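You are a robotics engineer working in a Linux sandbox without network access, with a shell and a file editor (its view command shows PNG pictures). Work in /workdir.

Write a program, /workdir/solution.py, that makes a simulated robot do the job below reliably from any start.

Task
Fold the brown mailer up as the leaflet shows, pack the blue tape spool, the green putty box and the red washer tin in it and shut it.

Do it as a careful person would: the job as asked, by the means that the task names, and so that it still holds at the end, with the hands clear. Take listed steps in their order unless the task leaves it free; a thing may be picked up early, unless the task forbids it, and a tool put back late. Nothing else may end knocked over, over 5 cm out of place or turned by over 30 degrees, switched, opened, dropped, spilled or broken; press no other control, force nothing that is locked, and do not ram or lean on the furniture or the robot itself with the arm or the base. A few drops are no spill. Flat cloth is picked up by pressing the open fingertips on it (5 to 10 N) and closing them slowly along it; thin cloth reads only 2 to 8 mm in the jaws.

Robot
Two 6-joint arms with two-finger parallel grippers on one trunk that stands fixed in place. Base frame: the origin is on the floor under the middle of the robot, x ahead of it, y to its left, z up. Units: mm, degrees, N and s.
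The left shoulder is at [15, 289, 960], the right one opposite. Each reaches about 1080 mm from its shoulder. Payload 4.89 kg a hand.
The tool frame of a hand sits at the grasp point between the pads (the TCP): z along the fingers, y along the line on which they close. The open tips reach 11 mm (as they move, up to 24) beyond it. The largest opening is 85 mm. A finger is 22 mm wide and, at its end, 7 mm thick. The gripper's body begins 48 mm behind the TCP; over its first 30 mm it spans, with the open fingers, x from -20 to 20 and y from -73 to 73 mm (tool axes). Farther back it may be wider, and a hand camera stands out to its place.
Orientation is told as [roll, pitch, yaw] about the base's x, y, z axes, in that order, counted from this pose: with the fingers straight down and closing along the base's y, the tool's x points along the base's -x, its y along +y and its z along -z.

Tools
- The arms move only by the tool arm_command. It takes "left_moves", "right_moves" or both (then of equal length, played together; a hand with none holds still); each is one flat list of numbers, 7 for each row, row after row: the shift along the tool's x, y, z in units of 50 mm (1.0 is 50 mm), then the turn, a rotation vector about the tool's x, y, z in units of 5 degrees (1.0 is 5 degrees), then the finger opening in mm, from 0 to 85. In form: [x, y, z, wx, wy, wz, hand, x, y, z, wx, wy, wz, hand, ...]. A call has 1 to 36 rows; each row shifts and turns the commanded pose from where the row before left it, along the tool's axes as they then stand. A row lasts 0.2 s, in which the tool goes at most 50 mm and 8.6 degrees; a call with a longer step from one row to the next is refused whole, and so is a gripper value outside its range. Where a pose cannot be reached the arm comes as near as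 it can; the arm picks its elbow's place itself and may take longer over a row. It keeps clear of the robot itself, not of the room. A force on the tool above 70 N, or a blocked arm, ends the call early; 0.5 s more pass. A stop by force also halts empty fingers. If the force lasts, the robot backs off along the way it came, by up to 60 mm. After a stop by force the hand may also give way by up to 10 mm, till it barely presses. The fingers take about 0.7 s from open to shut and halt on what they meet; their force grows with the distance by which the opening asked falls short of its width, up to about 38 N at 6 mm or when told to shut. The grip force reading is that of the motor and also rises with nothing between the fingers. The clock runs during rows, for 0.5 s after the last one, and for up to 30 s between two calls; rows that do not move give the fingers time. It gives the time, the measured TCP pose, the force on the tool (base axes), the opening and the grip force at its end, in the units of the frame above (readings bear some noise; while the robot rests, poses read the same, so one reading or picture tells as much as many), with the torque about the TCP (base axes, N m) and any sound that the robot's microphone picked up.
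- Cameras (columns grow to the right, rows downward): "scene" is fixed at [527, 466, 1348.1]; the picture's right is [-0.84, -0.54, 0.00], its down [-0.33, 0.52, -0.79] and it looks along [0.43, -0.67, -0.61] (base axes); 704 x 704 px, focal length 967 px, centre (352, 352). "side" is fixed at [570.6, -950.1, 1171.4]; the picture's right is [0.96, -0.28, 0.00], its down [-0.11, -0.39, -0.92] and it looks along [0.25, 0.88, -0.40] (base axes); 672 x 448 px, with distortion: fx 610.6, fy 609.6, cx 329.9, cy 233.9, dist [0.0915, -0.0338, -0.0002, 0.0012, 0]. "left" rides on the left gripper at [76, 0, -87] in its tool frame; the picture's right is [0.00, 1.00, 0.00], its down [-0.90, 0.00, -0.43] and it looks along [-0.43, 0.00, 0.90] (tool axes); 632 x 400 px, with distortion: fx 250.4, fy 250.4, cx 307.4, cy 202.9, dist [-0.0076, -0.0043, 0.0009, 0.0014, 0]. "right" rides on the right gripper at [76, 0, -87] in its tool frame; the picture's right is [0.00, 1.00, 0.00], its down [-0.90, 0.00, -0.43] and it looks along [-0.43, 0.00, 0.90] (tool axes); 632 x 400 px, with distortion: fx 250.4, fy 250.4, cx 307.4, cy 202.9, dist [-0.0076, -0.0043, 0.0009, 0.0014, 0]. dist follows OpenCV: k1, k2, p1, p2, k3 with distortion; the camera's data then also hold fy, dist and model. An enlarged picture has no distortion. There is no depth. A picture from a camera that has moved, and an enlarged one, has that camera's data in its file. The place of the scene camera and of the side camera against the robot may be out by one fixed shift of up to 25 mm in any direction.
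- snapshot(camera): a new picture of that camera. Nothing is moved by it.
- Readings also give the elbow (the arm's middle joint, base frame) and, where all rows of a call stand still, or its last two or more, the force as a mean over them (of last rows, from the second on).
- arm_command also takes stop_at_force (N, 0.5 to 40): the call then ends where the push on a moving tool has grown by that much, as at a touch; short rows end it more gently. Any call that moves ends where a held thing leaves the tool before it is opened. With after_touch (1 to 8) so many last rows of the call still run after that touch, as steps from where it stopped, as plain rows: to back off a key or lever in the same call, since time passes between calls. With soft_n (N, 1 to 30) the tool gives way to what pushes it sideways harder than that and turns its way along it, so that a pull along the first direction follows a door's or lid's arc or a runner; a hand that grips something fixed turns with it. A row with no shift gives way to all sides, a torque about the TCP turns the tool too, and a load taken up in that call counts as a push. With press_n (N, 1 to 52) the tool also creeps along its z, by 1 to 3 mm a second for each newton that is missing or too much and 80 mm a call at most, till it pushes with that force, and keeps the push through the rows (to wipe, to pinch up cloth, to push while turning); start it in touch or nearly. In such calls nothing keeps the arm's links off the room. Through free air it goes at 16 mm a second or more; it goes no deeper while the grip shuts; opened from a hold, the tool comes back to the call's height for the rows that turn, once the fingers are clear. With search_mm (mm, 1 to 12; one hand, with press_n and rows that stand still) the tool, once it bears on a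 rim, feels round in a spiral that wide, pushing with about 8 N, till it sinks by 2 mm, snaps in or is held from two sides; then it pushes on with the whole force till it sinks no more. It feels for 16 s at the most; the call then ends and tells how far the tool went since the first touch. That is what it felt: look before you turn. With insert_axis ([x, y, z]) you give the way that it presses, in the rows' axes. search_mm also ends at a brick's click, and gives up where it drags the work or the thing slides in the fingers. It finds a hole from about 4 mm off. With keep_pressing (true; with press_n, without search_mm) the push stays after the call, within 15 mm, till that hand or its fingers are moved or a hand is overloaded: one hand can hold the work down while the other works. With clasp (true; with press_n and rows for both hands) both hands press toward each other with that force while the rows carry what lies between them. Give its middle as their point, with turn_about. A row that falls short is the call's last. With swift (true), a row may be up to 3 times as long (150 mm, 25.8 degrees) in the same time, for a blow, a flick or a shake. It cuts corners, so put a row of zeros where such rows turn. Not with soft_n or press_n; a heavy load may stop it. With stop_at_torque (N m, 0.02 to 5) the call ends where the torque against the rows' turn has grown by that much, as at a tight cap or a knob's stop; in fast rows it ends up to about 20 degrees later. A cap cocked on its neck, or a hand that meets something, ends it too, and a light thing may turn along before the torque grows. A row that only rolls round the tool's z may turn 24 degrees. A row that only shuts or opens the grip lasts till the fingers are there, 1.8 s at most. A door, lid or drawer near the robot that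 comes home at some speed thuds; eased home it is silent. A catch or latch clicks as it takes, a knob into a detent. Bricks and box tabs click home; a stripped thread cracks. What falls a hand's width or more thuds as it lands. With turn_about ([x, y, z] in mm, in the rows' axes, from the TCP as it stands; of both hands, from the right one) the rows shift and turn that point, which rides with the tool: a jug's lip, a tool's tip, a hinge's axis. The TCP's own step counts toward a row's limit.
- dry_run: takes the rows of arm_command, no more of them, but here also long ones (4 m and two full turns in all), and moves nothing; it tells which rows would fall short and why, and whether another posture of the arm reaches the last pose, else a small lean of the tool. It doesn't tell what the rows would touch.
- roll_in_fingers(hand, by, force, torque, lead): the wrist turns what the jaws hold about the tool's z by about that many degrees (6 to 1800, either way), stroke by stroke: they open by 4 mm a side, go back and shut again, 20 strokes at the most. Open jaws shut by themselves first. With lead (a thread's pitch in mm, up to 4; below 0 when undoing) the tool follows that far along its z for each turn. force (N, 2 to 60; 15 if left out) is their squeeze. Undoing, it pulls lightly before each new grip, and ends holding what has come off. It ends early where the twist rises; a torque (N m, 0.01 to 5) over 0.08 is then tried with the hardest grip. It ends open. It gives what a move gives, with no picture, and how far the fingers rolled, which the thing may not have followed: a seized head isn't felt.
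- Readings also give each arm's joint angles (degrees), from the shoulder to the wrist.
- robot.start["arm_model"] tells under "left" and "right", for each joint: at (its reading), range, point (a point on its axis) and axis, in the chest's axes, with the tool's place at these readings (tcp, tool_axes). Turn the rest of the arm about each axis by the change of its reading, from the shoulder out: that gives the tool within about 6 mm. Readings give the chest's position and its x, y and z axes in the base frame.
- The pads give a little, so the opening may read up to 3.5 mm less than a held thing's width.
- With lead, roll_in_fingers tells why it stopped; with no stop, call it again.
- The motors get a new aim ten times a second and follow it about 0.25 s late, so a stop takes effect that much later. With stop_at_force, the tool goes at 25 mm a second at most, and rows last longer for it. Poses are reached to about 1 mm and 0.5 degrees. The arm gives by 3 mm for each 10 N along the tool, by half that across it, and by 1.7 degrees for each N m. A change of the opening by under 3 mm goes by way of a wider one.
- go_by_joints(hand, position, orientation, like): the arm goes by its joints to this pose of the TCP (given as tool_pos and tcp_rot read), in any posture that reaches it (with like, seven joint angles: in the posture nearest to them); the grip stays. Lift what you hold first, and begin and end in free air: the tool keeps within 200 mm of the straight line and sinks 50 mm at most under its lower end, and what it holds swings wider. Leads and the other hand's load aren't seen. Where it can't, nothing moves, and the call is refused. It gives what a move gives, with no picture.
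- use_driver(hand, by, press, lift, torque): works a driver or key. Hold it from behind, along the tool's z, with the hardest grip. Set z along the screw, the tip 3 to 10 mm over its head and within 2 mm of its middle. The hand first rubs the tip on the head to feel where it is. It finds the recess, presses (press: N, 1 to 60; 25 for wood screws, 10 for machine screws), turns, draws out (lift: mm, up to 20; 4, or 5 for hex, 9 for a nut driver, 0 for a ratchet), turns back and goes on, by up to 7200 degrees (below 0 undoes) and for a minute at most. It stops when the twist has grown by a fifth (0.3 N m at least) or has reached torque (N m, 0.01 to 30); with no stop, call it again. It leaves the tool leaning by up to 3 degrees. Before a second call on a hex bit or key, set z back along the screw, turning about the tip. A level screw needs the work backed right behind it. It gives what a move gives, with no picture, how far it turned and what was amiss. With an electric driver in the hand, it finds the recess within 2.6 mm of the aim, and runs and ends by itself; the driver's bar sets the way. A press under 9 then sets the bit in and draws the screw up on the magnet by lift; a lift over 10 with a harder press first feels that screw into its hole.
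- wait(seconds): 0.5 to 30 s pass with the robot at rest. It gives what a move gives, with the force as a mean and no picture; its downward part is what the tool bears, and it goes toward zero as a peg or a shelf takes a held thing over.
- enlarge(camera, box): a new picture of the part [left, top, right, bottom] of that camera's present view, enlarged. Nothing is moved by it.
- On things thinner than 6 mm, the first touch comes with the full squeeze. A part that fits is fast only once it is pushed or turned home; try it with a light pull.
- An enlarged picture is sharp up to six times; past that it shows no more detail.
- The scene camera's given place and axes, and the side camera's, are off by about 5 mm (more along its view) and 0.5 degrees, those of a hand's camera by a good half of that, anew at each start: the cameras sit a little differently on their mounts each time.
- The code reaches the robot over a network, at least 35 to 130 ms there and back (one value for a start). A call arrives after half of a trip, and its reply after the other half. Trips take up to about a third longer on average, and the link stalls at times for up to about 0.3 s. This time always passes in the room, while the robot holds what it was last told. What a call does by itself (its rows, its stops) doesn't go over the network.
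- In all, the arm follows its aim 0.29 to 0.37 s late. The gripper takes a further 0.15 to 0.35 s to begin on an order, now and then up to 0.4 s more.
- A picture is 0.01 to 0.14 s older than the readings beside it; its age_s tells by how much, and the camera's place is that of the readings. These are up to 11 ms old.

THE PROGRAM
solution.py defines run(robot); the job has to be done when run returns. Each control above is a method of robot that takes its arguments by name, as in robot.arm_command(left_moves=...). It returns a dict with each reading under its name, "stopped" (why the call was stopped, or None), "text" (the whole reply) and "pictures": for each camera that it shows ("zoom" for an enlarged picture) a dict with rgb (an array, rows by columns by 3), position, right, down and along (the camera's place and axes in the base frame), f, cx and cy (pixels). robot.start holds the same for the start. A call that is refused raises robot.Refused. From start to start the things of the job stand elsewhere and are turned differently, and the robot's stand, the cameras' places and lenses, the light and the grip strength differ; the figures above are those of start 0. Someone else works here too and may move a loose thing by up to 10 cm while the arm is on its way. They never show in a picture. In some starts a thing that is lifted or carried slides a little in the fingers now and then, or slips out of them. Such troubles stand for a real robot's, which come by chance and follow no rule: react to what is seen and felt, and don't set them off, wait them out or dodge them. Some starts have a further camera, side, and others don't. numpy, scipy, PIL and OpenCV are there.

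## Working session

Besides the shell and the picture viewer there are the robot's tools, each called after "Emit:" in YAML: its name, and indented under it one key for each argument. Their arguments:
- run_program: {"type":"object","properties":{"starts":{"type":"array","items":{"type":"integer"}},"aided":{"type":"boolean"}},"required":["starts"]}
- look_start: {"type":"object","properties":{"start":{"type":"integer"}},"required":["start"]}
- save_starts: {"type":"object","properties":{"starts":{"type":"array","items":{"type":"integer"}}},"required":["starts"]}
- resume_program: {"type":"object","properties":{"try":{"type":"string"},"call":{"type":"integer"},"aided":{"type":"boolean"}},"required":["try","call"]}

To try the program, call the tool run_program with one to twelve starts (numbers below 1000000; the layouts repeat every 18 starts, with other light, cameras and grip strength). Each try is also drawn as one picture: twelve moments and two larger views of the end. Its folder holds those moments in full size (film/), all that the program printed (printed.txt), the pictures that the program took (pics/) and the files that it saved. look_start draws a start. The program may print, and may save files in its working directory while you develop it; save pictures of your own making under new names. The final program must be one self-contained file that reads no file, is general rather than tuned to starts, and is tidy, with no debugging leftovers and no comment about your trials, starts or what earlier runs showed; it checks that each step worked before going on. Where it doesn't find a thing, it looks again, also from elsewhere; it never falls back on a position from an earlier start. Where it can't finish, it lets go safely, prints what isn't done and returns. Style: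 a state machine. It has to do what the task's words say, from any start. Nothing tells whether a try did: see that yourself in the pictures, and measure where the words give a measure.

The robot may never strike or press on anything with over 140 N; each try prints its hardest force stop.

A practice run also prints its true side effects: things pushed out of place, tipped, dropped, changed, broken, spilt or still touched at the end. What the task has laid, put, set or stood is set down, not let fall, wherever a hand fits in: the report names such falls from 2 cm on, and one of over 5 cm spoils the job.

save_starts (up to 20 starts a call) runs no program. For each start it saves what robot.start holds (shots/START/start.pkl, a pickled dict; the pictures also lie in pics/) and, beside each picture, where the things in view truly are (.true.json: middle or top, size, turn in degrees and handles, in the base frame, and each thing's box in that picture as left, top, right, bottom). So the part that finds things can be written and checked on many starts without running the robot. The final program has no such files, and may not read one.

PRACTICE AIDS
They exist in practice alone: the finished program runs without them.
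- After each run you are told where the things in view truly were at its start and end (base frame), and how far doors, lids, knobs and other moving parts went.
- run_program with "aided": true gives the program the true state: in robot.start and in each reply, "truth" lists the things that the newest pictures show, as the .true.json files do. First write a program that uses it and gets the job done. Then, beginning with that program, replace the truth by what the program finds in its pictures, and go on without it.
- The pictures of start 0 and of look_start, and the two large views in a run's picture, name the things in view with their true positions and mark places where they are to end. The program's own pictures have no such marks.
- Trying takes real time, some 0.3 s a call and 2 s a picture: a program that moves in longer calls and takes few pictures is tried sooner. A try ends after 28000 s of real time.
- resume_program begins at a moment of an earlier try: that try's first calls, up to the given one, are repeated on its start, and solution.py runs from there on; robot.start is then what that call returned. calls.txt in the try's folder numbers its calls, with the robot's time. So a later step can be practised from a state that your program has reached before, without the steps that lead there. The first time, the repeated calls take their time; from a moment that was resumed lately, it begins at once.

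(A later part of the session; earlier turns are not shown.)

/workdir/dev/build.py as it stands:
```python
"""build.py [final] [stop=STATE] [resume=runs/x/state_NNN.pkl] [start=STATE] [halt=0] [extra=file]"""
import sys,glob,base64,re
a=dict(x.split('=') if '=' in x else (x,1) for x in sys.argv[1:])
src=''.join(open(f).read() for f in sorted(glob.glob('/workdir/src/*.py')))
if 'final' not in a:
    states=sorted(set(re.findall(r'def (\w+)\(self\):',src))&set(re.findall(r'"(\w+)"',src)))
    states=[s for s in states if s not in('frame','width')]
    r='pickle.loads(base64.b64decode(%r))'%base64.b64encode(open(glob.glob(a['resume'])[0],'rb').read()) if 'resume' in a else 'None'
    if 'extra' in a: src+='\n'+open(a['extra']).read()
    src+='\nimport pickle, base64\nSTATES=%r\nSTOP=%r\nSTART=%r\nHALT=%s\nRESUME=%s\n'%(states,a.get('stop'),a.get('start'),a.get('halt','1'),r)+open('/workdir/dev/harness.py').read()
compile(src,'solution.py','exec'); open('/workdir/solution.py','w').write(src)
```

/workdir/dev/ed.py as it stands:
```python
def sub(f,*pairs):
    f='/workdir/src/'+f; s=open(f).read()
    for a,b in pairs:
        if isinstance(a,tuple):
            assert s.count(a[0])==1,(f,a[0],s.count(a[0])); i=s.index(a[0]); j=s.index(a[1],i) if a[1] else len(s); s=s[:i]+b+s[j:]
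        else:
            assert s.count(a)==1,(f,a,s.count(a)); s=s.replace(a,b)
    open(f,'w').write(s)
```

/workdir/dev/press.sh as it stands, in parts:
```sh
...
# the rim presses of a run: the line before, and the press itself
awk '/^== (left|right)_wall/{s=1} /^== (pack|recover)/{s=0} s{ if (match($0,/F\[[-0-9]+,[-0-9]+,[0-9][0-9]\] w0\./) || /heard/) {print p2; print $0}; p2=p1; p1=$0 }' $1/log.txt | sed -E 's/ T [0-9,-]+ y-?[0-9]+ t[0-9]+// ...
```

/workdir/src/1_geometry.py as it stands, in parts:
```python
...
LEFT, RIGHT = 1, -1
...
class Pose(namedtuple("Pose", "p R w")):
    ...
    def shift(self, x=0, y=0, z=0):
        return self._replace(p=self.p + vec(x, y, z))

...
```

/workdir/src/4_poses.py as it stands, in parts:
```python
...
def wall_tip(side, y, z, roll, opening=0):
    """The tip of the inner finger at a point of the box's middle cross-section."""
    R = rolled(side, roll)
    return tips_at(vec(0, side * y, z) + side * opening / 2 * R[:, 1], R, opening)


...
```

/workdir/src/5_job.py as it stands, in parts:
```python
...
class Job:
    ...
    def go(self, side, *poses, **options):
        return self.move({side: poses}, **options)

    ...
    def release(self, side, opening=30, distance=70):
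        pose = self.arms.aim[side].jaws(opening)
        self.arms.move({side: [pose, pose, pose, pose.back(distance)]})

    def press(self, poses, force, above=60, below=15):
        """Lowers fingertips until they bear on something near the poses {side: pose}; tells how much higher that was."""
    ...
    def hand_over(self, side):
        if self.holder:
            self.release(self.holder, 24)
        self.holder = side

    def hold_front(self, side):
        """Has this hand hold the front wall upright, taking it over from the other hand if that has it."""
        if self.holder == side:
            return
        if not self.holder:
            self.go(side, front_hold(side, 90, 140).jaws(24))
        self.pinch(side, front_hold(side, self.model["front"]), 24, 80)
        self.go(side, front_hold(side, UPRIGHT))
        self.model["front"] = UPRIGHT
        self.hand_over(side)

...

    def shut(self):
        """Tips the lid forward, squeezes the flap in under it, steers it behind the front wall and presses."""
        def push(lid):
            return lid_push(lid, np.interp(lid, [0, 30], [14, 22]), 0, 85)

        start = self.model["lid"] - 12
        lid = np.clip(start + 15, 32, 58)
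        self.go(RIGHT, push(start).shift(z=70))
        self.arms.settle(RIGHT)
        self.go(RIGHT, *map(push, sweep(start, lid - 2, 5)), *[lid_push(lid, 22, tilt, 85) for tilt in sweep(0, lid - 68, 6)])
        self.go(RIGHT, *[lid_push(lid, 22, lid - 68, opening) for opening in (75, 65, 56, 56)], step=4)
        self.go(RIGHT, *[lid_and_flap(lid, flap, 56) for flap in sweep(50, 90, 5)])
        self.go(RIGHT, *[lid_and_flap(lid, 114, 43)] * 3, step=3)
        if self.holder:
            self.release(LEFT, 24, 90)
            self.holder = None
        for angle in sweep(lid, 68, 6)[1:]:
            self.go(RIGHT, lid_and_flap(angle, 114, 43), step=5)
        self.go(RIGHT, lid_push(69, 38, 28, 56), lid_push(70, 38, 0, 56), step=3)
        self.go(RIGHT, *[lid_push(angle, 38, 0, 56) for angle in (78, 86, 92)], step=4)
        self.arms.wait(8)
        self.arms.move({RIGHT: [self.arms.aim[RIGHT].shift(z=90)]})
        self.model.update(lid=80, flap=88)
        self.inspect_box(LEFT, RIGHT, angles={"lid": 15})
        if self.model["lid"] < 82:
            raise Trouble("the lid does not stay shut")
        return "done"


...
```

Emit:
run_program:
  starts: [101,109,104,111]
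  aided: true

```text
start 101: the program ran to its end; ended at 667 s after 315 calls; force stops 0; side effects: none; picture: runs/058_start101/film.png
truly, at the start (base frame, mm): brown mailer middle [754.0, -132.0, 721.0], turned -90.0 degrees; blue tape spool middle [941.0, 178.0, 728.0], turned -83.0 degrees; brown mailer inside top [758.0, -132.0, 723.0], turned -90.0 degrees; green putty box middle [895.0, -365.0, 729.0], turned -50.0 degrees; red washer tin middle [926.0, 70.0, 728.0], turned 70.0 degrees; brown mailer right front ear middle [671.0, -245.0, 721.0], turned to -0.0 degrees (shut 90.0, open 0.0); brown mailer right wall top middle [752.0, -287.0, 721.0], turned to 0.0 degrees (shut 90.0, open 0.0); brown mailer right outer wall middle [753.0, -255.0, 721.0], turned to -0.0 degrees (shut 90.0, open 0.0); brown mailer right inner wall middle [752.0, -319.0, 721.0], turned to 0.0 degrees (shut 90.0, open 0.0); brown mailer front wall middle [671.0, -131.0, 721.0], turned to 0.0 degrees (shut 90.0, open 0.0); brown mailer right back ear middle [834.0, -246.0, 721.0], turned to 0.0 degrees (shut 90.0, open 0.0); brown mailer back wall middle [837.0, -133.0, 721.0], turned to -0.0 degrees (shut 90.0, open 0.0); brown mailer left front ear middle [673.0, -18.0, 721.0], turned to -0.0 degrees (shut 90.0, open 0.0); brown mailer left outer wall middle [754.0, -10.0, 721.0], turned to -0.0 degrees (shut 90.0, open 0.0); brown mailer right lid wing middle [918.0, -236.0, 721.0], turned to 0.0 degrees (shut 90.0, open 0.0); brown mailer left wall top middle [755.0, 23.0, 721.0], turned to 0.0 degrees (shut 90.0, open 0.0)
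truly, at the end (base frame, mm): brown mailer middle [695.0, -175.0, 721.0], turned -90.0 degrees; blue tape spool middle [719.0, -134.0, 731.0], turned -70.0 degrees; brown mailer inside top [699.0, -175.0, 723.0], turned -90.0 degrees; green putty box middle [697.0, -232.0, 732.0], turned 9.0 degrees; red washer tin middle [675.0, -176.0, 731.0], turned 92.0 degrees; brown mailer right wall top middle [694.0, -265.0, 780.0], turned to 83.9 degrees (shut 90.0, open 0.0); brown mailer left wall top middle [695.0, -85.0, 780.0], turned to 81.9 degrees (shut 90.0, open 0.0); brown mailer right outer wall middle [694.0, -269.0, 751.0], turned to 89.5 degrees (shut 90.0, open 0.0); brown mailer left outer wall middle [695.0, -81.0, 751.0], turned to 89.6 degrees (shut 90.0, open 0.0); brown mailer right lid wing middle [695.0, -257.0, 756.0], turned to 89.8 degrees (shut 90.0, open 0.0); brown mailer left front ear middle [661.0, -85.0, 752.0], turned to 89.7 degrees (shut 90.0, open 0.0); brown mailer left lid wing middle [695.0, -94.0, 756.0], turned to 93.5 degrees (shut 90.0, open 0.0); brown mailer left inner wall middle [695.0, -89.0, 752.0], turned to 97.3 degrees (shut 90.0, open 0.0); brown mailer right inner wall middle [694.0, -261.0, 752.0], turned to 95.3 degrees (shut 90.0, open 0.0); brown mailer right front ear middle [660.0, -265.0, 752.0], turned to 89.9 degrees (shut 90.0, open 0.0); brown mailer right back ear middle [724.0, -265.0, 749.0], turned to 89.5 degrees (shut 90.0, open 0.0)
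truly, parts that move: brown mailer right front ear turns from 90 (shut) to 0 (open) degrees: -0 at the start, -0 to 150.6 on the way, 89.9 at the end; brown mailer right wall top turns from 90 (shut) to 0 (open) degrees: 0 at the start, -0.3 to 92.5 on the way, 83.9 at the end; brown mailer right outer wall turns from 90 (shut) to 0 (open) degrees: -0 at the start, -0 to 90.5 on the way, 89.5 at the end; brown mailer right inner wall turns from 90 (shut) to 0 (open) degrees: 0 at the start, 0 to 101.7 on the way, 95.3 at the end; brown mailer front wall turns from 90 (shut) to 0 (open) degrees: 0 at the start, -0.3 to 89.4 on the way, 82.9 at the end; brown mailer right back ear turns from 90 (shut) to 0 (open) degrees: 0 at the start, -33.6 to 150.5 on the way, 89.5 at the end; brown mailer back wall turns from 90 (shut) to 0 (open) degrees: -0 at the start, -0.4 to 149.9 on the way, 91.3 at the end; brown mailer left front ear turns from 90 (shut) to 0 (open) degrees: -0 at the start, -0 to 152.9 on the way, 89.7 at the end
flap: injected in flap
The mailer is folded, packed and shut.

start 109: the program ran to its end; ended at 736 s after 408 calls; force stops 0; side effects: none; picture: runs/058_start109/film.png
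truly, at the start (base frame, mm): brown mailer middle [715.0, -234.0, 721.0], turned -87.0 degrees; blue tape spool middle [997.0, -26.0, 728.0], turned 142.0 degrees; brown mailer inside top [719.0, -234.0, 723.0], turned -87.0 degrees; green putty box middle [947.0, -469.0, 729.0], turned -3.0 degrees; red washer tin middle [876.0, 116.0, 728.0], turned 68.0 degrees; brown mailer right inner wall middle [724.0, -421.0, 721.0], turned to 0.0 degrees (shut 90.0, open 0.0); brown mailer right front ear middle [639.0, -352.0, 721.0], turned to -0.0 degrees (shut 90.0, open 0.0); brown mailer right wall top middle [722.0, -389.0, 721.0], turned to 0.0 degrees (shut 90.0, open 0.0); brown mailer right outer wall middle [721.0, -357.0, 721.0], turned to -0.0 degrees (shut 90.0, open 0.0); brown mailer left inner wall middle [707.0, -48.0, 721.0], turned to 0.0 degrees (shut 90.0, open 0.0); brown mailer left front ear middle [629.0, -125.0, 721.0], turned to -0.0 degrees (shut 90.0, open 0.0); brown mailer left wall top middle [709.0, -80.0, 721.0], turned to 0.0 degrees (shut 90.0, open 0.0); brown mailer right back ear middle [802.0, -344.0, 721.0], turned to 0.0 degrees (shut 90.0, open 0.0); brown mailer left outer wall middle [710.0, -112.0, 721.0], turned to -0.0 degrees (shut 90.0, open 0.0); brown mailer front wall middle [633.0, -238.0, 721.0], turned to -0.0 degrees (shut 90.0, open 0.0); brown mailer left back ear middle [792.0, -117.0, 721.0], turned to 0.0 degrees (shut 90.0, open 0.0)
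truly, at the end (base frame, mm): brown mailer middle [714.0, -162.0, 721.0], turned -90.0 degrees; blue tape spool middle [733.0, -121.0, 731.0], turned 157.0 degrees; brown mailer inside top [718.0, -162.0, 723.0], turned -90.0 degrees; green putty box middle [713.0, -225.0, 732.0], turned 6.0 degrees; red washer tin middle [706.0, -170.0, 731.0], turned 76.0 degrees; brown mailer right lid wing middle [711.0, -245.0, 794.0], turned to 88.4 degrees (shut 90.0, open 0.0); brown mailer left lid wing middle [711.0, -81.0, 794.0], turned to 91.1 degrees (shut 90.0, open 0.0); brown mailer right wall top middle [713.0, -252.0, 780.0], turned to 85.8 degrees (shut 90.0, open 0.0); brown mailer left wall top middle [714.0, -72.0, 780.0], turned to 85.6 degrees (shut 90.0, open 0.0); brown mailer right outer wall middle [713.0, -256.0, 751.0], turned to 89.5 degrees (shut 90.0, open 0.0); brown mailer right front ear middle [680.0, -252.0, 752.0], turned to 89.4 degrees (shut 90.0, open 0.0); brown mailer right inner wall middle [713.0, -249.0, 752.0], turned to 93.5 degrees (shut 90.0, open 0.0); brown mailer left outer wall middle [714.0, -69.0, 751.0], turned to 89.5 degrees (shut 90.0, open 0.0); brown mailer left front ear middle [680.0, -72.0, 752.0], turned to 89.4 degrees (shut 90.0, open 0.0); brown mailer left inner wall middle [714.0, -76.0, 752.0], turned to 93.6 degrees (shut 90.0, open 0.0); brown mailer right back ear middle [743.0, -252.0, 749.0], turned to 89.5 degrees (shut 90.0, open 0.0)
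truly, parts that move: brown mailer right inner wall turns from 90 (shut) to 0 (open) degrees: 0 at the start, 0 to 102.7 on the way, 93.5 at the end; brown mailer right front ear turns from 90 (shut) to 0 (open) degrees: -0 at the start, -0 to 152.8 on the way, 89.4 at the end; brown mailer right wall top turns from 90 (shut) to 0 (open) degrees: 0 at the start, -0.1 to 91.8 on the way, 85.8 at the end; brown mailer right outer wall turns from 90 (shut) to 0 (open) degrees: -0 at the start, -0 to 90.5 on the way, 89.5 at the end; brown mailer left inner wall turns from 90 (shut) to 0 (open) degrees: 0 at the start, 0 to 99.4 on the way, 93.6 at the end; brown mailer left front ear turns from 90 (shut) to 0 (open) degrees: -0 at the start, -0 to 148.8 on the way, 89.4 at the end; brown mailer left wall top turns from 90 (shut) to 0 (open) degrees: 0 at the start, -0.2 to 98.9 on the way, 85.6 at the end; brown mailer right back ear turns from 90 (shut) to 0 (open) degrees: 0 at the start, -35.1 to 150.6 on the way, 89.5 at the end
shut: injected in shut
shut: the lid does not stay shut
shut: the lid does not stay shut
Not done: the step 'shut' and all after it, so the mailer is not shut. Packed: blue tape spool, green putty box, red washer tin.

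start 104: the program ran to its end; ended at 812 s after 396 calls; force stops 1, the hardest at 74 N; side effects: none; picture: runs/058_start104/film.png
truly, at the start (base frame, mm): brown mailer middle [746.0, -256.0, 721.0], turned 18.0 degrees; blue tape spool middle [777.0, 155.0, 728.0], turned 142.0 degrees; brown mailer inside top [745.0, -252.0, 723.0], turned 18.0 degrees; green putty box middle [847.0, -404.0, 729.0], turned 173.0 degrees; red washer tin middle [927.0, 39.0, 728.0], turned -141.0 degrees; brown mailer left front ear middle [663.0, -369.0, 721.0], turned to -0.0 degrees (shut 90.0, open 0.0); brown mailer left wall top middle [599.0, -304.0, 721.0], turned to -0.0 degrees (shut 90.0, open 0.0); brown mailer left outer wall middle [630.0, -294.0, 721.0], turned to -0.0 degrees (shut 90.0, open 0.0); brown mailer left inner wall middle [569.0, -313.0, 721.0], turned to -0.0 degrees (shut 90.0, open 0.0); brown mailer front wall middle [772.0, -335.0, 721.0], turned to 0.0 degrees (shut 90.0, open 0.0); brown mailer left back ear middle [613.0, -213.0, 721.0], turned to 0.0 degrees (shut 90.0, open 0.0); brown mailer tuck flap middle [672.0, -26.0, 721.0], turned to -0.0 degrees (shut 90.0, open 0.0); brown mailer back wall middle [721.0, -177.0, 721.0], turned to -0.0 degrees (shut 90.0, open 0.0); brown mailer left lid wing middle [597.0, -131.0, 721.0], turned to 0.0 degrees (shut 90.0, open 0.0); brown mailer lid middle [696.0, -100.0, 721.0], turned to -0.0 degrees (shut 90.0, open 0.0); brown mailer right front ear middle [879.0, -299.0, 721.0], turned to -0.0 degrees (shut 90.0, open 0.0)
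truly, at the end (base frame, mm): brown mailer middle [604.0, -167.0, 721.0], turned -91.0 degrees; blue tape spool middle [631.0, -126.0, 731.0], turned 164.0 degrees; brown mailer inside top [608.0, -167.0, 723.0], turned -91.0 degrees; green putty box middle [612.0, -230.0, 732.0], turned -177.0 degrees; red washer tin middle [633.0, -176.0, 731.0], turned -123.0 degrees; brown mailer left wall top middle [606.0, -77.0, 780.0], turned to 82.4 degrees (shut 90.0, open 0.0); brown mailer right wall top middle [603.0, -257.0, 779.0], turned to 92.2 degrees (shut 90.0, open 0.0); brown mailer right outer wall middle [603.0, -261.0, 751.0], turned to 89.5 degrees (shut 90.0, open 0.0); brown mailer left outer wall middle [606.0, -74.0, 751.0], turned to 89.6 degrees (shut 90.0, open 0.0); brown mailer right lid wing middle [604.0, -249.0, 756.0], turned to 89.6 degrees (shut 90.0, open 0.0); brown mailer left lid wing middle [606.0, -86.0, 756.0], turned to 92.5 degrees (shut 90.0, open 0.0); brown mailer left inner wall middle [605.0, -81.0, 752.0], turned to 96.9 degrees (shut 90.0, open 0.0); brown mailer right front ear middle [570.0, -257.0, 751.0], turned to 89.4 degrees (shut 90.0, open 0.0); brown mailer left front ear middle [572.0, -76.0, 751.0], turned to 89.5 degrees (shut 90.0, open 0.0); brown mailer right inner wall middle [603.0, -253.0, 751.0], turned to 87.0 degrees (shut 90.0, open 0.0); brown mailer right back ear middle [632.0, -258.0, 749.0], turned to 89.5 degrees (shut 90.0, open 0.0)
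truly, parts that move: brown mailer left front ear turns from 90 (shut) to 0 (open) degrees: -0 at the start, -0 to 153.7 on the way, 89.5 at the end; brown mailer left wall top turns from 90 (shut) to 0 (open) degrees: -0 at the start, -0.2 to 99.3 on the way, 82.4 at the end; brown mailer left outer wall turns from 90 (shut) to 0 (open) degrees: -0 at the start, -0 to 90.3 on the way, 89.6 at the end; brown mailer left inner wall turns from 90 (shut) to 0 (open) degrees: -0 at the start, -0 to 109 on the way, 96.9 at the end; brown mailer front wall turns from 90 (shut) to 0 (open) degrees: 0 at the start, -0.1 to 89.8 on the way, 84.2 at the end; brown mailer left back ear turns from 90 (shut) to 0 (open) degrees: 0 at the start, -23.5 to 150.9 on the way, 89.5 at the end; brown mailer tuck flap turns from 90 (shut) to 0 (open) degrees: -0 at the start, -0 to 119.5 on the way, 88.2 at the end; brown mailer back wall turns from 90 (shut) to 0 (open) degrees: -0 at the start, -0.2 to 150.9 on the way, 91.3 at the end
shut: injected in shut
shut: an arm was stopped: stopped in row 8 (right hand): the force on the tool passed its limit at 74 N (the readings are from after the stop); the commanded pose is now the measured one
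The mailer is folded, packed and shut.

start 111: the program ran to its end; ended at 633 s after 309 calls; force stops 0; side effects: none; picture: runs/058_start111/film.png
truly, at the start (base frame, mm): brown mailer middle [719.0, -122.0, 721.0], turned -104.0 degrees; blue tape spool middle [941.0, 37.0, 728.0], turned 142.0 degrees; brown mailer inside top [723.0, -123.0, 723.0], turned -104.0 degrees; green putty box middle [966.0, -466.0, 729.0], turned 41.0 degrees; red washer tin middle [1007.0, -96.0, 728.0], turned -175.0 degrees; brown mailer right inner wall middle [676.0, -304.0, 721.0], turned to 0.0 degrees (shut 90.0, open 0.0); brown mailer right wall top middle [683.0, -273.0, 721.0], turned to 0.0 degrees (shut 90.0, open 0.0); brown mailer right front ear middle [613.0, -213.0, 721.0], turned to -0.0 degrees (shut 90.0, open 0.0); brown mailer right outer wall middle [691.0, -241.0, 721.0], turned to -0.0 degrees (shut 90.0, open 0.0); brown mailer left front ear middle [666.0, 7.0, 721.0], turned to -0.0 degrees (shut 90.0, open 0.0); brown mailer right back ear middle [772.0, -252.0, 721.0], turned to 0.0 degrees (shut 90.0, open 0.0); brown mailer left wall top middle [755.0, 28.0, 721.0], turned to 0.0 degrees (shut 90.0, open 0.0); brown mailer left inner wall middle [763.0, 59.0, 721.0], turned to 0.0 degrees (shut 90.0, open 0.0); brown mailer front wall middle [639.0, -103.0, 721.0], turned to -0.0 degrees (shut 90.0, open 0.0); brown mailer left outer wall middle [748.0, -3.0, 721.0], turned to -0.0 degrees (shut 90.0, open 0.0); brown mailer right lid wing middle [856.0, -261.0, 721.0], turned to 0.0 degrees (shut 90.0, open 0.0)
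truly, at the end (base frame, mm): brown mailer middle [689.0, -168.0, 721.0], turned -91.0 degrees; blue tape spool middle [714.0, -126.0, 731.0], turned 165.0 degrees; brown mailer inside top [693.0, -168.0, 723.0], turned -91.0 degrees; green putty box middle [690.0, -228.0, 732.0], turned 3.0 degrees; red washer tin middle [670.0, -173.0, 731.0], turned 166.0 degrees; brown mailer left wall top middle [690.0, -77.0, 780.0], turned to 85.5 degrees (shut 90.0, open 0.0); brown mailer right wall top middle [688.0, -258.0, 779.0], turned to 92.0 degrees (shut 90.0, open 0.0); brown mailer left outer wall middle [690.0, -74.0, 751.0], turned to 89.6 degrees (shut 90.0, open 0.0); brown mailer right outer wall middle [688.0, -261.0, 751.0], turned to 89.5 degrees (shut 90.0, open 0.0); brown mailer left lid wing middle [690.0, -85.0, 756.0], turned to 89.6 degrees (shut 90.0, open 0.0); brown mailer right lid wing middle [689.0, -250.0, 756.0], turned to 89.7 degrees (shut 90.0, open 0.0); brown mailer left front ear middle [657.0, -77.0, 751.0], turned to 89.4 degrees (shut 90.0, open 0.0); brown mailer left inner wall middle [690.0, -81.0, 752.0], turned to 94.6 degrees (shut 90.0, open 0.0); brown mailer right front ear middle [655.0, -257.0, 751.0], turned to 89.4 degrees (shut 90.0, open 0.0); brown mailer right inner wall middle [688.0, -254.0, 751.0], turned to 87.3 degrees (shut 90.0, open 0.0); brown mailer left back ear middle [720.0, -78.0, 749.0], turned to 89.5 degrees (shut 90.0, open 0.0)
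truly, parts that move: brown mailer right inner wall turns from 90 (shut) to 0 (open) degrees: 0 at the start, 0 to 99.6 on the way, 87.3 at the end; brown mailer right wall top turns from 90 (shut) to 0 (open) degrees: 0 at the start, -0.2 to 97.6 on the way, 92 at the end; brown mailer right front ear turns from 90 (shut) to 0 (open) degrees: -0 at the start, -0 to 152.4 on the way, 89.4 at the end; brown mailer right outer wall turns from 90 (shut) to 0 (open) degrees: -0 at the start, -0 to 90.4 on the way, 89.5 at the end; brown mailer left front ear turns from 90 (shut) to 0 (open) degrees: -0 at the start, -0 to 152.3 on the way, 89.4 at the end; brown mailer right back ear turns from 90 (shut) to 0 (open) degrees: 0 at the start, -35.9 to 149.3 on the way, 89.5 at the end; brown mailer left wall top turns from 90 (shut) to 0 (open) degrees: 0 at the start, -0.2 to 99.1 on the way, 85.5 at the end; brown mailer left inner wall turns from 90 (shut) to 0 (open) degrees: 0 at the start, 0 to 110 on the way, 94.6 at the end
The mailer is folded, packed and shut.
```

```bash
cd /workdir; for s in 109 104; do echo "#### $s"; sed -n '/== shut/,$p' runs/058_start$s/log.txt | sed -E 's/ (lbe|lfe|rbe|rfe|liw|riw|lwt|rwt)[0-9]+//g' | cut -c1-135 | head -75; done
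```

```text
#### 109
== shut call 352 t 627.1 T 688,-164,722 y0 t0 bw86 fw83 tf50
  . 353 r[719,-186,952] F[0,1,-1] w85.2 T 688,-164,722 y0 t0 bw86 fw83 tf50
  . 354 r[674,-185,884] F[3,0,2] w85.2 T 687,-165,722 y-1 t0 bw86 fw83 l26 tf50
  . 355 r[690,-186,883] F[1,1,2] w55.8 T 687,-165,721 y-1 t0 bw86 fw83 l27 tf50
  . 356 r[689,-186,862] F[-2,1,4] w56.5 T 688,-165,721 y0 t0 bw86 fw83 l29 tf90
  . 357 r[690,-186,860] F[-1,0,3] w44.1 T 688,-164,721 y0 t0 bw86 fw83 l29 tf113
  . 358 l[595,-73,855] F[0,0,0] w23.5 T 688,-164,721 y0 t0 bw91 fw83 l29 tf114
  . 359 r[683,-185,854] F[-1,0,1] w56.8 T 688,-164,721 y0 t0 bw91 fw83 l29 tf107
  . 360 r[678,-185,850] F[0,2,6] w43.5 T 685,-164,721 y0 t0 bw91 fw83 l35 tf120
  . 361 r[671,-185,843] F[2,-1,4] w43.5 T 685,-164,721 y0 t0 bw91 fw83 l42 tf119
  . 362 r[665,-185,836] F[1,1,3] w43.5 T 685,-164,721 y0 t0 bw91 fw83 l47 tf119
  . 363 r[661,-184,828] F[-1,0,4] w43.5 T 686,-164,721 y0 t0 bw91 fw83 l54 tf120
  . 364 r[657,-184,821] F[-2,-2,5] w43.5 T 686,-163,721 y0 t0 bw91 fw83 l59 tf120
TROUBLE shut injected in shut
== recover call 364 t 650.6 T 686,-163,721 y0 t0 bw91 fw83 l59 tf120
  . 365 l[538,-77,921] F[0,0,1] w33.5 T 687,-163,721 y0 t0 bw91 fw83 l59 tf119
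  . 366 l[538,-77,982] F[0,0,0] w33.5 T 687,-163,721 y0 t0 bw91 fw83 l59 tf119
  . 367 r[618,-182,900] F[0,0,0] w53.7 T 683,-162,721 y0 t0 bw91 fw83 l32 tf71
  . 368 r[619,-185,960] F[1,0,0] w53.7 T 683,-162,721 y0 t0 bw91 fw83 l32 tf71
  . 369 l[678,44,960] F[1,0,0] w85.1 r[675,-382,960] F[-1,0,0] w85.2 T 683,-162,721 y0 t0 bw91 fw83 l32 tf71
 fit 371 lr q0.80 x=678.6 y=-161.7 yaw=-0.3 front=86.8 back=88.3 lid=35.6 flap=46.0 err [-4.4  0.3 -0.3]
== shut call 371 t 660.4 T 683,-162,721 y0 t0 bw91 fw83 l32 tf71
  . 372 r[659,-181,937] F[0,1,0] w85.2 T 683,-162,721 y0 t0 bw91 fw83 l32 tf71
  . 373 r[653,-182,875] F[0,-1,0] w85.2 T 682,-162,721 y0 t0 bw91 fw83 l36 tf70
  . 374 r[669,-183,874] F[-1,0,1] w56.4 T 677,-162,721 y-1 t0 bw91 fw83 l35 tf70
  . 375 r[672,-183,853] F[-1,1,1] w56.7 T 682,-162,721 y0 t0 bw91 fw83 l38 tf88
  . 376 r[673,-183,852] F[-2,0,2] w43.3 T 692,-162,721 y0 t0 bw91 fw83 l43 tf98
  . 377 r[665,-183,845] F[-2,1,2] w43.3 T 693,-162,721 y0 t0 bw91 fw83 l50 tf94
  . 378 r[658,-183,838] F[0,0,0] w43.3 T 694,-162,721 y0 t0 bw91 fw83 l55 tf92
  . 379 r[653,-183,830] F[-1,0,1] w43.3 T 695,-162,721 y0 t0 bw91 fw83 l60 tf90
  . 380 r[650,-183,821] F[-1,0,2] w43.3 T 698,-162,721 y0 t0 bw91 fw83 l66 tf87
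  . 381 r[645,-183,813] F[-3,0,3] w43.3 T 700,-162,721 y0 t0 bw91 fw84 l71 tf81
  . 382 r[645,-182,822] F[1,-1,1] w56.7 T 697,-162,721 y0 t0 bw91 fw84 l72 tf70
  . 383 r[642,-183,804] F[3,1,11] w57.8 T 694,-162,721 y0 t0 bw91 fw84 l84 tf38
  . 384 l[678,44,960] F[0,1,0] w85.1 r[642,-183,802] F[3,1,10] w57.8 T 694,-162,721 y0 t0 bw91 fw84 l86 tf25
  . 385 r[639,-183,887] F[0,0,0] w56.6 T 693,-162,721 y-1 t0 bw91 fw84 l52 tf45
  . 386 l[668,55,959] F[0,0,0] w85.1 r[669,-378,961] F[0,0,1] w83.2 T 693,-162,721 y-1 t0 bw91 fw84 l52 tf45
 fit 388 lr q0.50 x=686.6 y=-161.7 yaw=-0.6 front=86.0 back=86.6 lid=57.0 err [-6.4  0.3  0.4]
 fit 388 lr q0.50 x=687.2 y=-161.7 yaw=-0.5 front=86.0 back=87.1 lid=56.6 err [-5.8  0.3  0.5]
TROUBLE shut the lid does not stay shut
== recover call 388 t 696.6 T 693,-162,721 y-1 t0 bw91 fw84 l52 tf45
  . 389 l[678,53,962] F[1,-1,0] w85.1 r[673,-377,961] F[0,0,0] w83.6 T 693,-162,721 y-1 t0 bw91 fw84 l52 tf45
 fit 391 lr q0.76 x=687.2 y=-161.7 yaw=-0.6 front=86.0 back=87.2 lid=56.8 flap=44.2 err [-5.8  0.3  0.4]
== shut call 391 t 698.9 T 693,-162,721 y-1 t0 bw91 fw84 l52 tf45
  . 392 r[644,-182,918] F[1,0,-1] w83.3 T 693,-162,721 y-1 t0 bw91 fw84 l52 tf45
  . 393 r[632,-181,843] F[1,1,1] w83.5 T 692,-163,721 y-1 t0 bw91 fw84 l58 tf46
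  . 394 r[647,-180,848] F[0,0,0] w56.4 T 690,-163,721 y-1 t0 bw91 fw84 l57 tf46
  . 395 r[658,-179,829] F[-1,1,0] w56.4 T 701,-162,721 y0 t0 bw91 fw84 l62 tf66
  . 396 r[658,-180,828] F[0,0,0] w42.9 T 714,-163,721 y0 t0 bw91 fw84 l65 tf66
  . 397 r[655,-180,821] F[0,0,0] w42.9 T 715,-163,721 y0 t0 bw91 fw84 l68 tf65
  . 398 r[652,-179,814] F[0,0,1] w42.9 T 715,-163,721 y0 t0 bw91 fw84 l72 tf65
  . 399 r[651,-180,823] F[0,0,1] w55.9 T 715,-163,721 y0 t0 bw91 fw84 l74 tf59
  . 400 r[648,-180,799] F[1,-2,6] w59.1 T 713,-163,735 y0 t15 bw91 fw84 l84 tf42
  . 401 l[678,53,962] F[0,0,0] w85.1 r[648,-180,799] F[1,-1,5] w59.1 T 712,-162,734 y0 t14 bw91 fw84 l84 tf41
  . 402 r[645,-178,885] F[0,0,0] w56.3 T 714,-162,721 y0 t0 bw91 fw84 l52 tf45
  . 403 l[679,54,961] F[0,0,1] w85.1 r[671,-376,962] F[0,0,0] w85.3 T 714,-162,721 y0 t0 bw91 fw84 l52 tf45
 fit 405 lr q0.36 x=693.3 y=-161.4 yaw=-0.9 front=86.1 back=86.9 lid=49.9 err [-20.7   0.6  -0.9]
 fit 405 lr q0.54 x=708.3 y=-161.5 yaw=-0.3 front=86.0 back=87.0 lid=56.9 err [-5.7  0.5 -0.3]
TROUBLE shut the lid does not stay shut
== recover call 405 t 734.0 T 714,-162,721 y0 t0 bw91 fw84 l52 tf45
  . 406 l[699,54,964] F[1,0,0] w85.1 r[697,-377,960] F[0,1,0] w85.3 T 714,-162,721 y0 t0 bw91 fw84 l52 tf45
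 fit 408 lr q0.72 x=708.4 y=-161.3 yaw=-0.2 front=86.1 back=87.3 lid=56.1 flap=27.1 err [-5.6  0.7 -0.2]
== end 408 736.1 T 714,-162,721 y0 t0 bw91 fw84 l52 tf45 edge 620.0 table 719.708696284493 mounts [-2.5 -3.5  2.6  0.  -0.1 -0.   0.1 -
#### 104
== shut call 334 t 681.4 T 689,-168,721 y0 t0 bw85 fw86 tf51
  . 335 r[724,-186,949] F[1,1,0] w85.2 T 689,-168,722 y0 t0 bw85 fw86 tf51
  . 336 r[676,-186,885] F[3,-1,1] w85.2 T 687,-168,722 y0 t0 bw91 fw86 l26 tf51
  . 337 r[694,-186,882] F[1,1,1] w56.3 T 687,-168,722 y-1 t0 bw91 fw86 l25 tf51
  . 338 r[693,-186,861] F[-1,0,3] w56.3 T 688,-168,722 y0 t0 bw91 fw86 l28 tf94
TROUBLE shut injected in shut
== recover call 338 t 693.1 T 688,-168,722 y0 t0 bw91 fw86 l28 tf94
  . 339 r[719,-186,946] F[0,0,0] w66.5 T 688,-168,722 y0 t0 bw91 fw86 l13 tf53
  . 340 r[720,-186,1007] F[0,1,0] w66.5 T 688,-168,722 y0 t0 bw91 fw86 l13 tf53
  . 341 l[601,-76,851] F[0,1,-1] w24.2 T 689,-168,721 y0 t0 bw91 fw86 l13 tf53
  . 342 l[600,-76,911] F[0,0,0] w24.2 T 689,-168,721 y0 t0 bw91 fw86 l13 tf53
  . 343 l[681,50,960] F[0,0,1] w85.2 r[682,-381,959] F[0,1,0] w85.3 T 689,-168,721 y0 t0 bw91 fw86 l13 tf53
 fit 345 lr q0.86 x=689.9 y=-169.0 yaw=-0.2 front=86.4 back=87.1 lid=20.1 flap=9.9 err [ 0.9 -1.  -0.2]
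== shut call 345 t 704.1 T 689,-168,721 y0 t0 bw91 fw86 l13 tf53
  . 346 r[691,-191,949] F[0,1,0] w85.3 T 689,-168,721 y0 t0 bw91 fw86 l13 tf53
  . 347 r[676,-189,884] F[0,0,0] w85.3 T 674,-168,721 y0 t0 bw91 fw86 l16 tf53
  . 348 r[692,-188,882] F[0,0,1] w56.9 T 611,-167,737 y0 t16 bw91 fw86 l-4 tf98
  . 349 r[689,-186,873] F[0,0,1] w59.1 T 611,-167,738 y0 t18 bw91 fw86 tf65 ! stopped in row 7 (right hand): the held thing left the to
  . 350 r[692,-189,862] F[0,0,1] w56.3 T 613,-167,741 y0 t21 bw91 fw86 tf74
  . 351 r[693,-189,861] F[0,1,3] w53.2 g16 T 614,-167,738 y-1 t18 bw91 fw86 tf79
  . 352 r[686,-189,858] F[2,-2,8] w55.4 g14 T 613,-167,736 y-1 t15 bw91 fw86 tf85
  . 353 r[680,-189,853] F[2,-3,9] w55.4 g15 T 612,-167,730 y-1 t9 bw91 fw86 l-8 tf96
  . 354 r[674,-189,850] F[2,-1,15] w55.9 g15 T 611,-167,723 y-1 t2 bw91 fw86 l-16 tf103
  . 355 r[671,-189,848] F[5,1,24] w55.9 g16 T 611,-167,722 y-1 t0 bw91 fw86 l-15 tf108
  . 356 r[667,-189,846] F[6,-1,33] w55.9 g19 T 611,-167,721 y-1 t0 bw91 fw86 l-12 tf112
  . 357 r[663,-189,844] F[8,-2,44] w56.4 g22 T 611,-167,721 y-1 t0 bw91 fw86 l-8 tf116
  . 358 r[660,-189,842] F[6,-2,57] w56.0 g25 T 611,-167,721 y-1 t0 bw91 fw86 l-4 tf120
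  . 359 r[663,-188,843] F[14,-1,37] w66.3 g23 T 610,-167,721 y-1 t0 bw91 fw86 l-16 tf95
  . 360 r[666,-188,837] F[3,-2,8] w70.7 g20 T 610,-167,722 y-1 t0 bw91 fw86 l-17 tf103 ! stopped in row 8 (right hand): the force on th
TROUBLE shut an arm was stopped: stopped in row 8 (right hand): the force on the tool passed its limit at 74 N (the readings are from a
== recover call 360 t 733.9 T 610,-167,722 y-1 t0 bw91 fw86 l-17 tf103
  . 361 r[659,-190,924] F[0,0,0] w81.6 T 610,-167,721 y-1 t0 bw91 fw86 tf59
  . 362 r[659,-190,985] F[-1,0,0] w81.6 T 610,-167,721 y-1 t0 bw91 fw86 tf59
  . 363 l[681,46,961] F[0,-1,0] w85.2 r[680,-384,959] F[0,0,0] w84.9 T 610,-167,721 y-1 t0 bw91 fw86 tf59
 fit 365 lr q0.07 x=689.2 y=-168.4 yaw=0.0 front=86.0 back=87.1 lid=69.7 flap=55.4 err [79.2 -1.4  1. ]
 fit 365 lr q0.72 x=611.3 y=-167.4 yaw=-0.6 front=85.7 back=87.0 lid=5.4 flap=53.9 err [ 1.3 -0.4  0.4]
== flap call 365 t 741.0 T 610,-167,721 y-1 t0 bw91 fw86 tf59
KIND 2
  . 366 l[558,-78,873] F[0,0,1] w30.0 T 610,-167,721 y-1 t0 bw91 fw85 tf59
  . 367 l[545,-77,821] F[0,-1,0] w30.0 T 610,-167,721 y-1 t0 bw91 fw85 tf59
  . 368 l[581,-77,783] F[1,0,0] w9.6 g35 T 610,-167,721 y0 t0 bw91 fw85 tf59
  . 369 r[582,-268,965] F[0,0,0] w40.3 T 610,-167,722 y0 t0 bw91 fw85 tf59
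  . 370 r[582,-208,946] F[0,0,0] w40.3 T 610,-167,722 y0 t0 bw91 fw85 tf59
  . 371 r[638,-207,904] F[1,-1,-1] w2.6 g30 T 610,-167,722 y-1 t0 bw91 fw85 tf54
  . 372 r[648,-207,888] F[-2,2,4] w2.6 g30 T 610,-167,722 y0 t0 bw91 fw85 l-10 tf91
  . 373 l[581,-77,783] F[2,-1,0] w9.6 g35 r[648,-207,888] F[-1,1,4] w2.6 g30 T 610,-167,722 y0 t0 bw91 fw85 l-10 tf91
  . 374 r[639,-208,905] F[0,1,1] w2.6 g29 T 610,-167,722 y0 t0 bw90 fw85 tf52
  . 375 r[601,-208,937] F[0,1,0] w30.2 T 610,-167,722 y0 t0 bw90 fw85 tf53
  . 376 r[602,-208,976] F[1,-1,0] w84.8 T 610,-167,722 y0 t0 bw90 fw85 tf53
== shut call 376 t 770.0 T 610,-167,722 y0 t0 bw90 fw85 tf53
  . 377 r[646,-187,949] F[0,1,0] w84.8 T 610,-167,722 y0 t0 bw90 fw85 tf53
  . 378 r[595,-188,884] F[2,0,2] w85.2 T 609,-167,722 y-1 t0 bw90 fw85 l27 tf53
  . 379 r[612,-188,882] F[2,1,2] w56.5 T 608,-167,722 y-1 t0 bw90 fw85 l27 tf53
  . 380 r[611,-188,861] F[1,1,3] w56.7 T 609,-167,722 y-1 t0 bw90 fw85 l28 tf93
  . 381 r[612,-188,859] F[-2,0,2] w43.1 T 609,-167,721 y-1 t0 bw90 fw85 l28 tf115
  . 382 l[522,-76,851] F[0,0,0] w24.5 T 609,-167,721 y-1 t0 bw91 fw85 l28 tf115
  . 383 r[605,-187,856] F[0,1,2] w43.3 T 609,-167,721 y-1 t0 bw91 fw85 l32 tf115
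  . 384 r[598,-187,850] F[-1,0,3] w44.1 T 609,-167,721 y-1 t0 bw91 fw85 l38 tf114
  . 385 r[592,-187,844] F[-1,0,4] w43.6 T 609,-167,721 y-1 t0 bw91 fw85 l43 tf115
  . 386 r[587,-187,837] F[-2,1,4] w44.0 T 609,-167,721 y-1 t0 bw91 fw85 l48 tf115
  . 387 r[582,-187,829] F[-1,0,4] w44.0 T 610,-167,721 y-1 t0 bw91 fw85 l54 tf115
  . 388 r[578,-187,822] F[-2,-1,4] w44.0 T 610,-167,721 y-1 t0 bw91 fw85 l59 tf115
  . 389 r[574,-187,814] F[-1,0,2] w44.0 T 610,-167,721 y-1 t0 bw91 fw85 l65 tf114
  . 390 r[574,-187,823] F[0,-1,0] w56.3 T 604,-167,721 y-1 t0 bw91 fw84 l67 tf99
  . 391 r[570,-187,798] F[0,-1,2] w56.3 T 604,-167,721 y-1 t0 bw91 fw84 l91 tf88
  . 392 l[521,-75,852] F[0,0,0] w24.5 r[569,-187,798] F[0,-1,3] w56.3 T 604,-167,721 y-1 t0 bw91 fw84 l91 tf88
  . 393 r[571,-187,888] F[0,0,0] w55.9 T 604,-167,721 y-1 t0 bw91 fw84 l91 tf88
  . 394 l[605,48,961] F[-1,0,0] w84.9 r[599,-383,960] F[0,0,1] w83.1 T 604,-167,721 y-1 t0 bw91 fw84 l91 tf88
 fit 396 lr q0.78 x=602.4 y=-167.5 yaw=-0.6 front=86.5 back=88.2 lid=85.8 err [-1.6 -0.5  0.4]
== end 396 811.7 T 604,-167,721 y-1 t0 bw91 fw84 l91 tf88 edge 569.9 table 719.908696284493 mounts [-1.8  1.  -3.7  0.  -0.1  0.2 -1.5 
```

View /workdir/runs/058_start109/film.png

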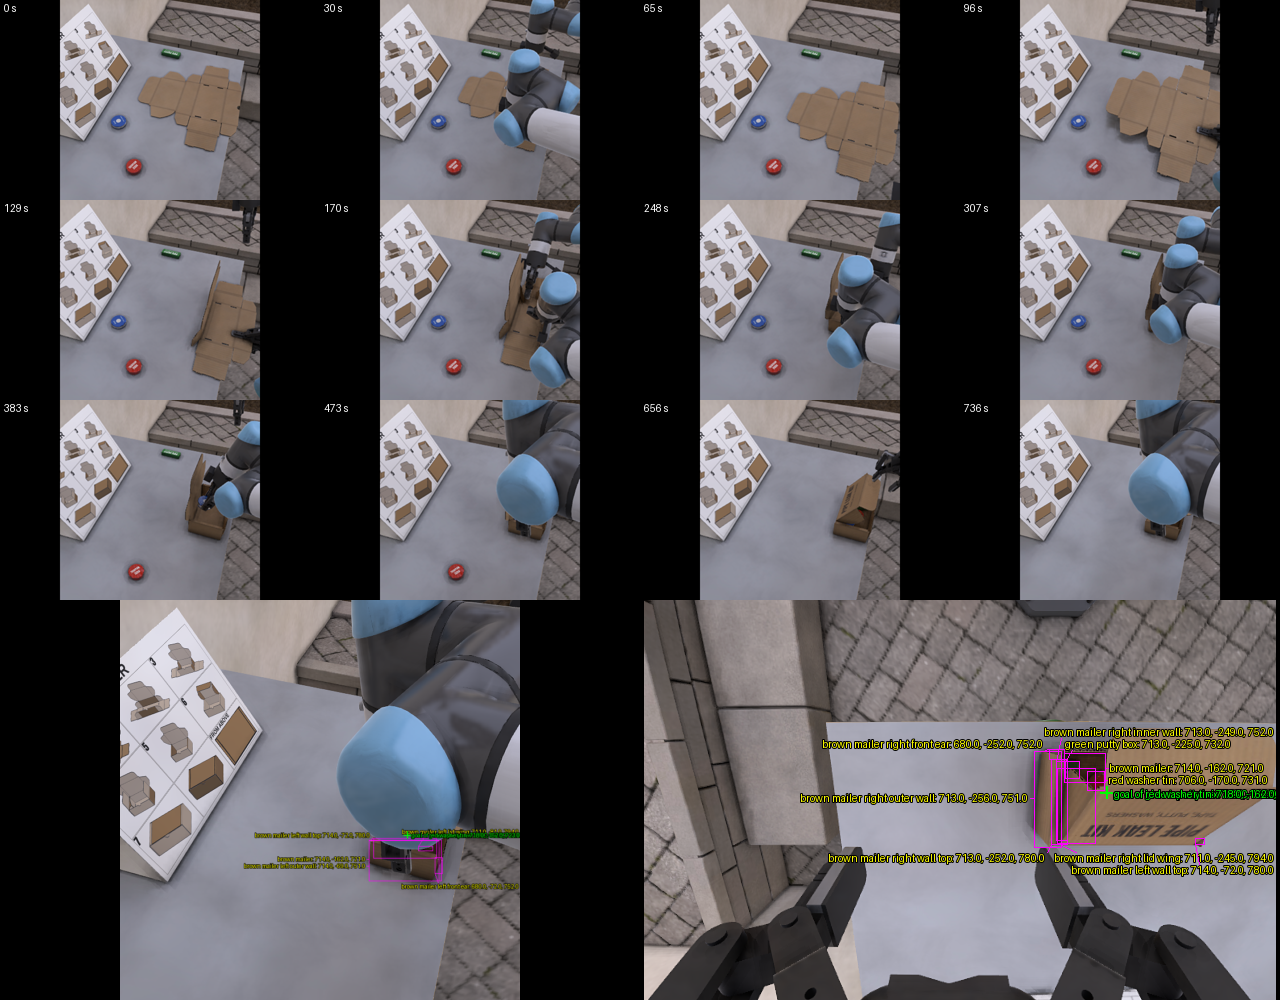

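```bash
cd /workdir; grep -l "TROUBLE shut" runs/04[4-9]*/log.txt runs/05[0-5]*/log.txt; cd dev; cat > /tmp/e.py <<'EOF'
from ed import sub
sub('5_job.py',
('''        start = self.model["lid"] - 12
''','''        if not self.holder:
            self.hold_rim()
        start = self.model["lid"] - 12
'''),
('''        if self.holder:
            self.release(LEFT, 24, 90)
            self.holder = None
''','''        self.release(LEFT, 24, 90)
        self.holder = None
'''),
('''    def shut(self):
''','''    def hold_rim(self):
        """Steadies the box where a half-shut lid leaves no room to pinch its wall."""
        finger = wall_tip(LEFT, 93, 61, 35, 24)
        self.go(LEFT, finger.shift(y=50, z=30))
        self.press({LEFT: self.frame * finger}, 25, above=12, below=6)
        self.holder = LEFT

    def shut(self):
'''))
EOF
PYTHONPATH=.:$PYTHONPATH python3 /tmp/e.py; cd ..; ls runs/058_start109/state_3[89]*; python3 dev/build.py halt=0 resume=runs/058_start109/state_388.pkl
```

```text
runs/058_start109/state_388.pkl
runs/058_start109/state_391.pkl
```

Emit:
resume_program:
  try: "058_start109"
  call: 388
  aided: true

```text
start 109: the program ran to its end; ended at 842 s after 74 calls; force stops 0; side effects: none; picture: runs/059_start109/film.png
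truly, at the start (base frame, mm): brown mailer middle [715.0, -234.0, 721.0], turned -87.0 degrees; blue tape spool middle [997.0, -26.0, 728.0], turned 142.0 degrees; brown mailer inside top [719.0, -234.0, 723.0], turned -87.0 degrees; green putty box middle [947.0, -469.0, 729.0], turned -3.0 degrees; red washer tin middle [876.0, 116.0, 728.0], turned 68.0 degrees; brown mailer right inner wall middle [724.0, -421.0, 721.0], turned to 0.0 degrees (shut 90.0, open 0.0); brown mailer right front ear middle [639.0, -352.0, 721.0], turned to -0.0 degrees (shut 90.0, open 0.0); brown mailer right wall top middle [722.0, -389.0, 721.0], turned to 0.0 degrees (shut 90.0, open 0.0); brown mailer right outer wall middle [721.0, -357.0, 721.0], turned to -0.0 degrees (shut 90.0, open 0.0); brown mailer left inner wall middle [707.0, -48.0, 721.0], turned to 0.0 degrees (shut 90.0, open 0.0); brown mailer left front ear middle [629.0, -125.0, 721.0], turned to -0.0 degrees (shut 90.0, open 0.0); brown mailer left wall top middle [709.0, -80.0, 721.0], turned to 0.0 degrees (shut 90.0, open 0.0); brown mailer right back ear middle [802.0, -344.0, 721.0], turned to 0.0 degrees (shut 90.0, open 0.0); brown mailer left outer wall middle [710.0, -112.0, 721.0], turned to -0.0 degrees (shut 90.0, open 0.0); brown mailer front wall middle [633.0, -238.0, 721.0], turned to -0.0 degrees (shut 90.0, open 0.0); brown mailer left back ear middle [792.0, -117.0, 721.0], turned to 0.0 degrees (shut 90.0, open 0.0)
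truly, at the end (base frame, mm): brown mailer middle [725.0, -173.0, 721.0], turned -75.0 degrees; blue tape spool middle [927.0, 75.0, 728.0], turned 139.0 degrees; brown mailer inside top [729.0, -172.0, 723.0], turned -75.0 degrees; green putty box middle [750.0, -233.0, 732.0], turned 18.0 degrees; red washer tin middle [736.0, -189.0, 731.0], turned 97.0 degrees; brown mailer right lid wing middle [750.0, -252.0, 789.0], turned to 88.0 degrees (shut 90.0, open 0.0); brown mailer left lid wing middle [708.0, -94.0, 790.0], turned to 93.6 degrees (shut 90.0, open 0.0); brown mailer left wall top middle [702.0, -86.0, 780.0], turned to 85.0 degrees (shut 90.0, open 0.0); brown mailer right wall top middle [748.0, -260.0, 780.0], turned to 85.7 degrees (shut 90.0, open 0.0); brown mailer right outer wall middle [749.0, -264.0, 751.0], turned to 89.5 degrees (shut 90.0, open 0.0); brown mailer left outer wall middle [701.0, -83.0, 751.0], turned to 89.5 degrees (shut 90.0, open 0.0); brown mailer tuck flap middle [678.0, -186.0, 851.0], turned to -6.3 degrees (shut 90.0, open 0.0); brown mailer left front ear middle [669.0, -95.0, 752.0], turned to 89.4 degrees (shut 90.0, open 0.0); brown mailer right front ear middle [715.0, -269.0, 752.0], turned to 89.4 degrees (shut 90.0, open 0.0); brown mailer left inner wall middle [703.0, -90.0, 752.0], turned to 94.3 degrees (shut 90.0, open 0.0); brown mailer right inner wall middle [747.0, -257.0, 752.0], turned to 93.6 degrees (shut 90.0, open 0.0)
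truly, parts that move: brown mailer right inner wall turns from 90 (shut) to 0 (open) degrees: 0 at the start, 0 to 109.6 on the way, 93.6 at the end; brown mailer right front ear turns from 90 (shut) to 0 (open) degrees: -0 at the start, -0 to 151.1 on the way, 89.4 at the end; brown mailer right wall top turns from 90 (shut) to 0 (open) degrees: 0 at the start, -0.1 to 91.2 on the way, 85.7 at the end; brown mailer right outer wall turns from 90 (shut) to 0 (open) degrees: -0 at the start, -0 to 90.3 on the way, 89.5 at the end; brown mailer left inner wall turns from 90 (shut) to 0 (open) degrees: 0 at the start, 0 to 109.2 on the way, 94.3 at the end; brown mailer left front ear turns from 90 (shut) to 0 (open) degrees: -0 at the start, -0 to 150.8 on the way, 89.4 at the end; brown mailer left wall top turns from 90 (shut) to 0 (open) degrees: 0 at the start, -0.2 to 99 on the way, 85 at the end; brown mailer right back ear turns from 90 (shut) to 0 (open) degrees: 0 at the start, -34.6 to 144.8 on the way, 89.4 at the end
shut: the lid does not stay shut
shut: the lid does not stay shut
shut: the lid does not stay shut
Not done: the step 'shut' and all after it, so the mailer is not shut. Packed: blue tape spool, green putty box, red washer tin.
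```

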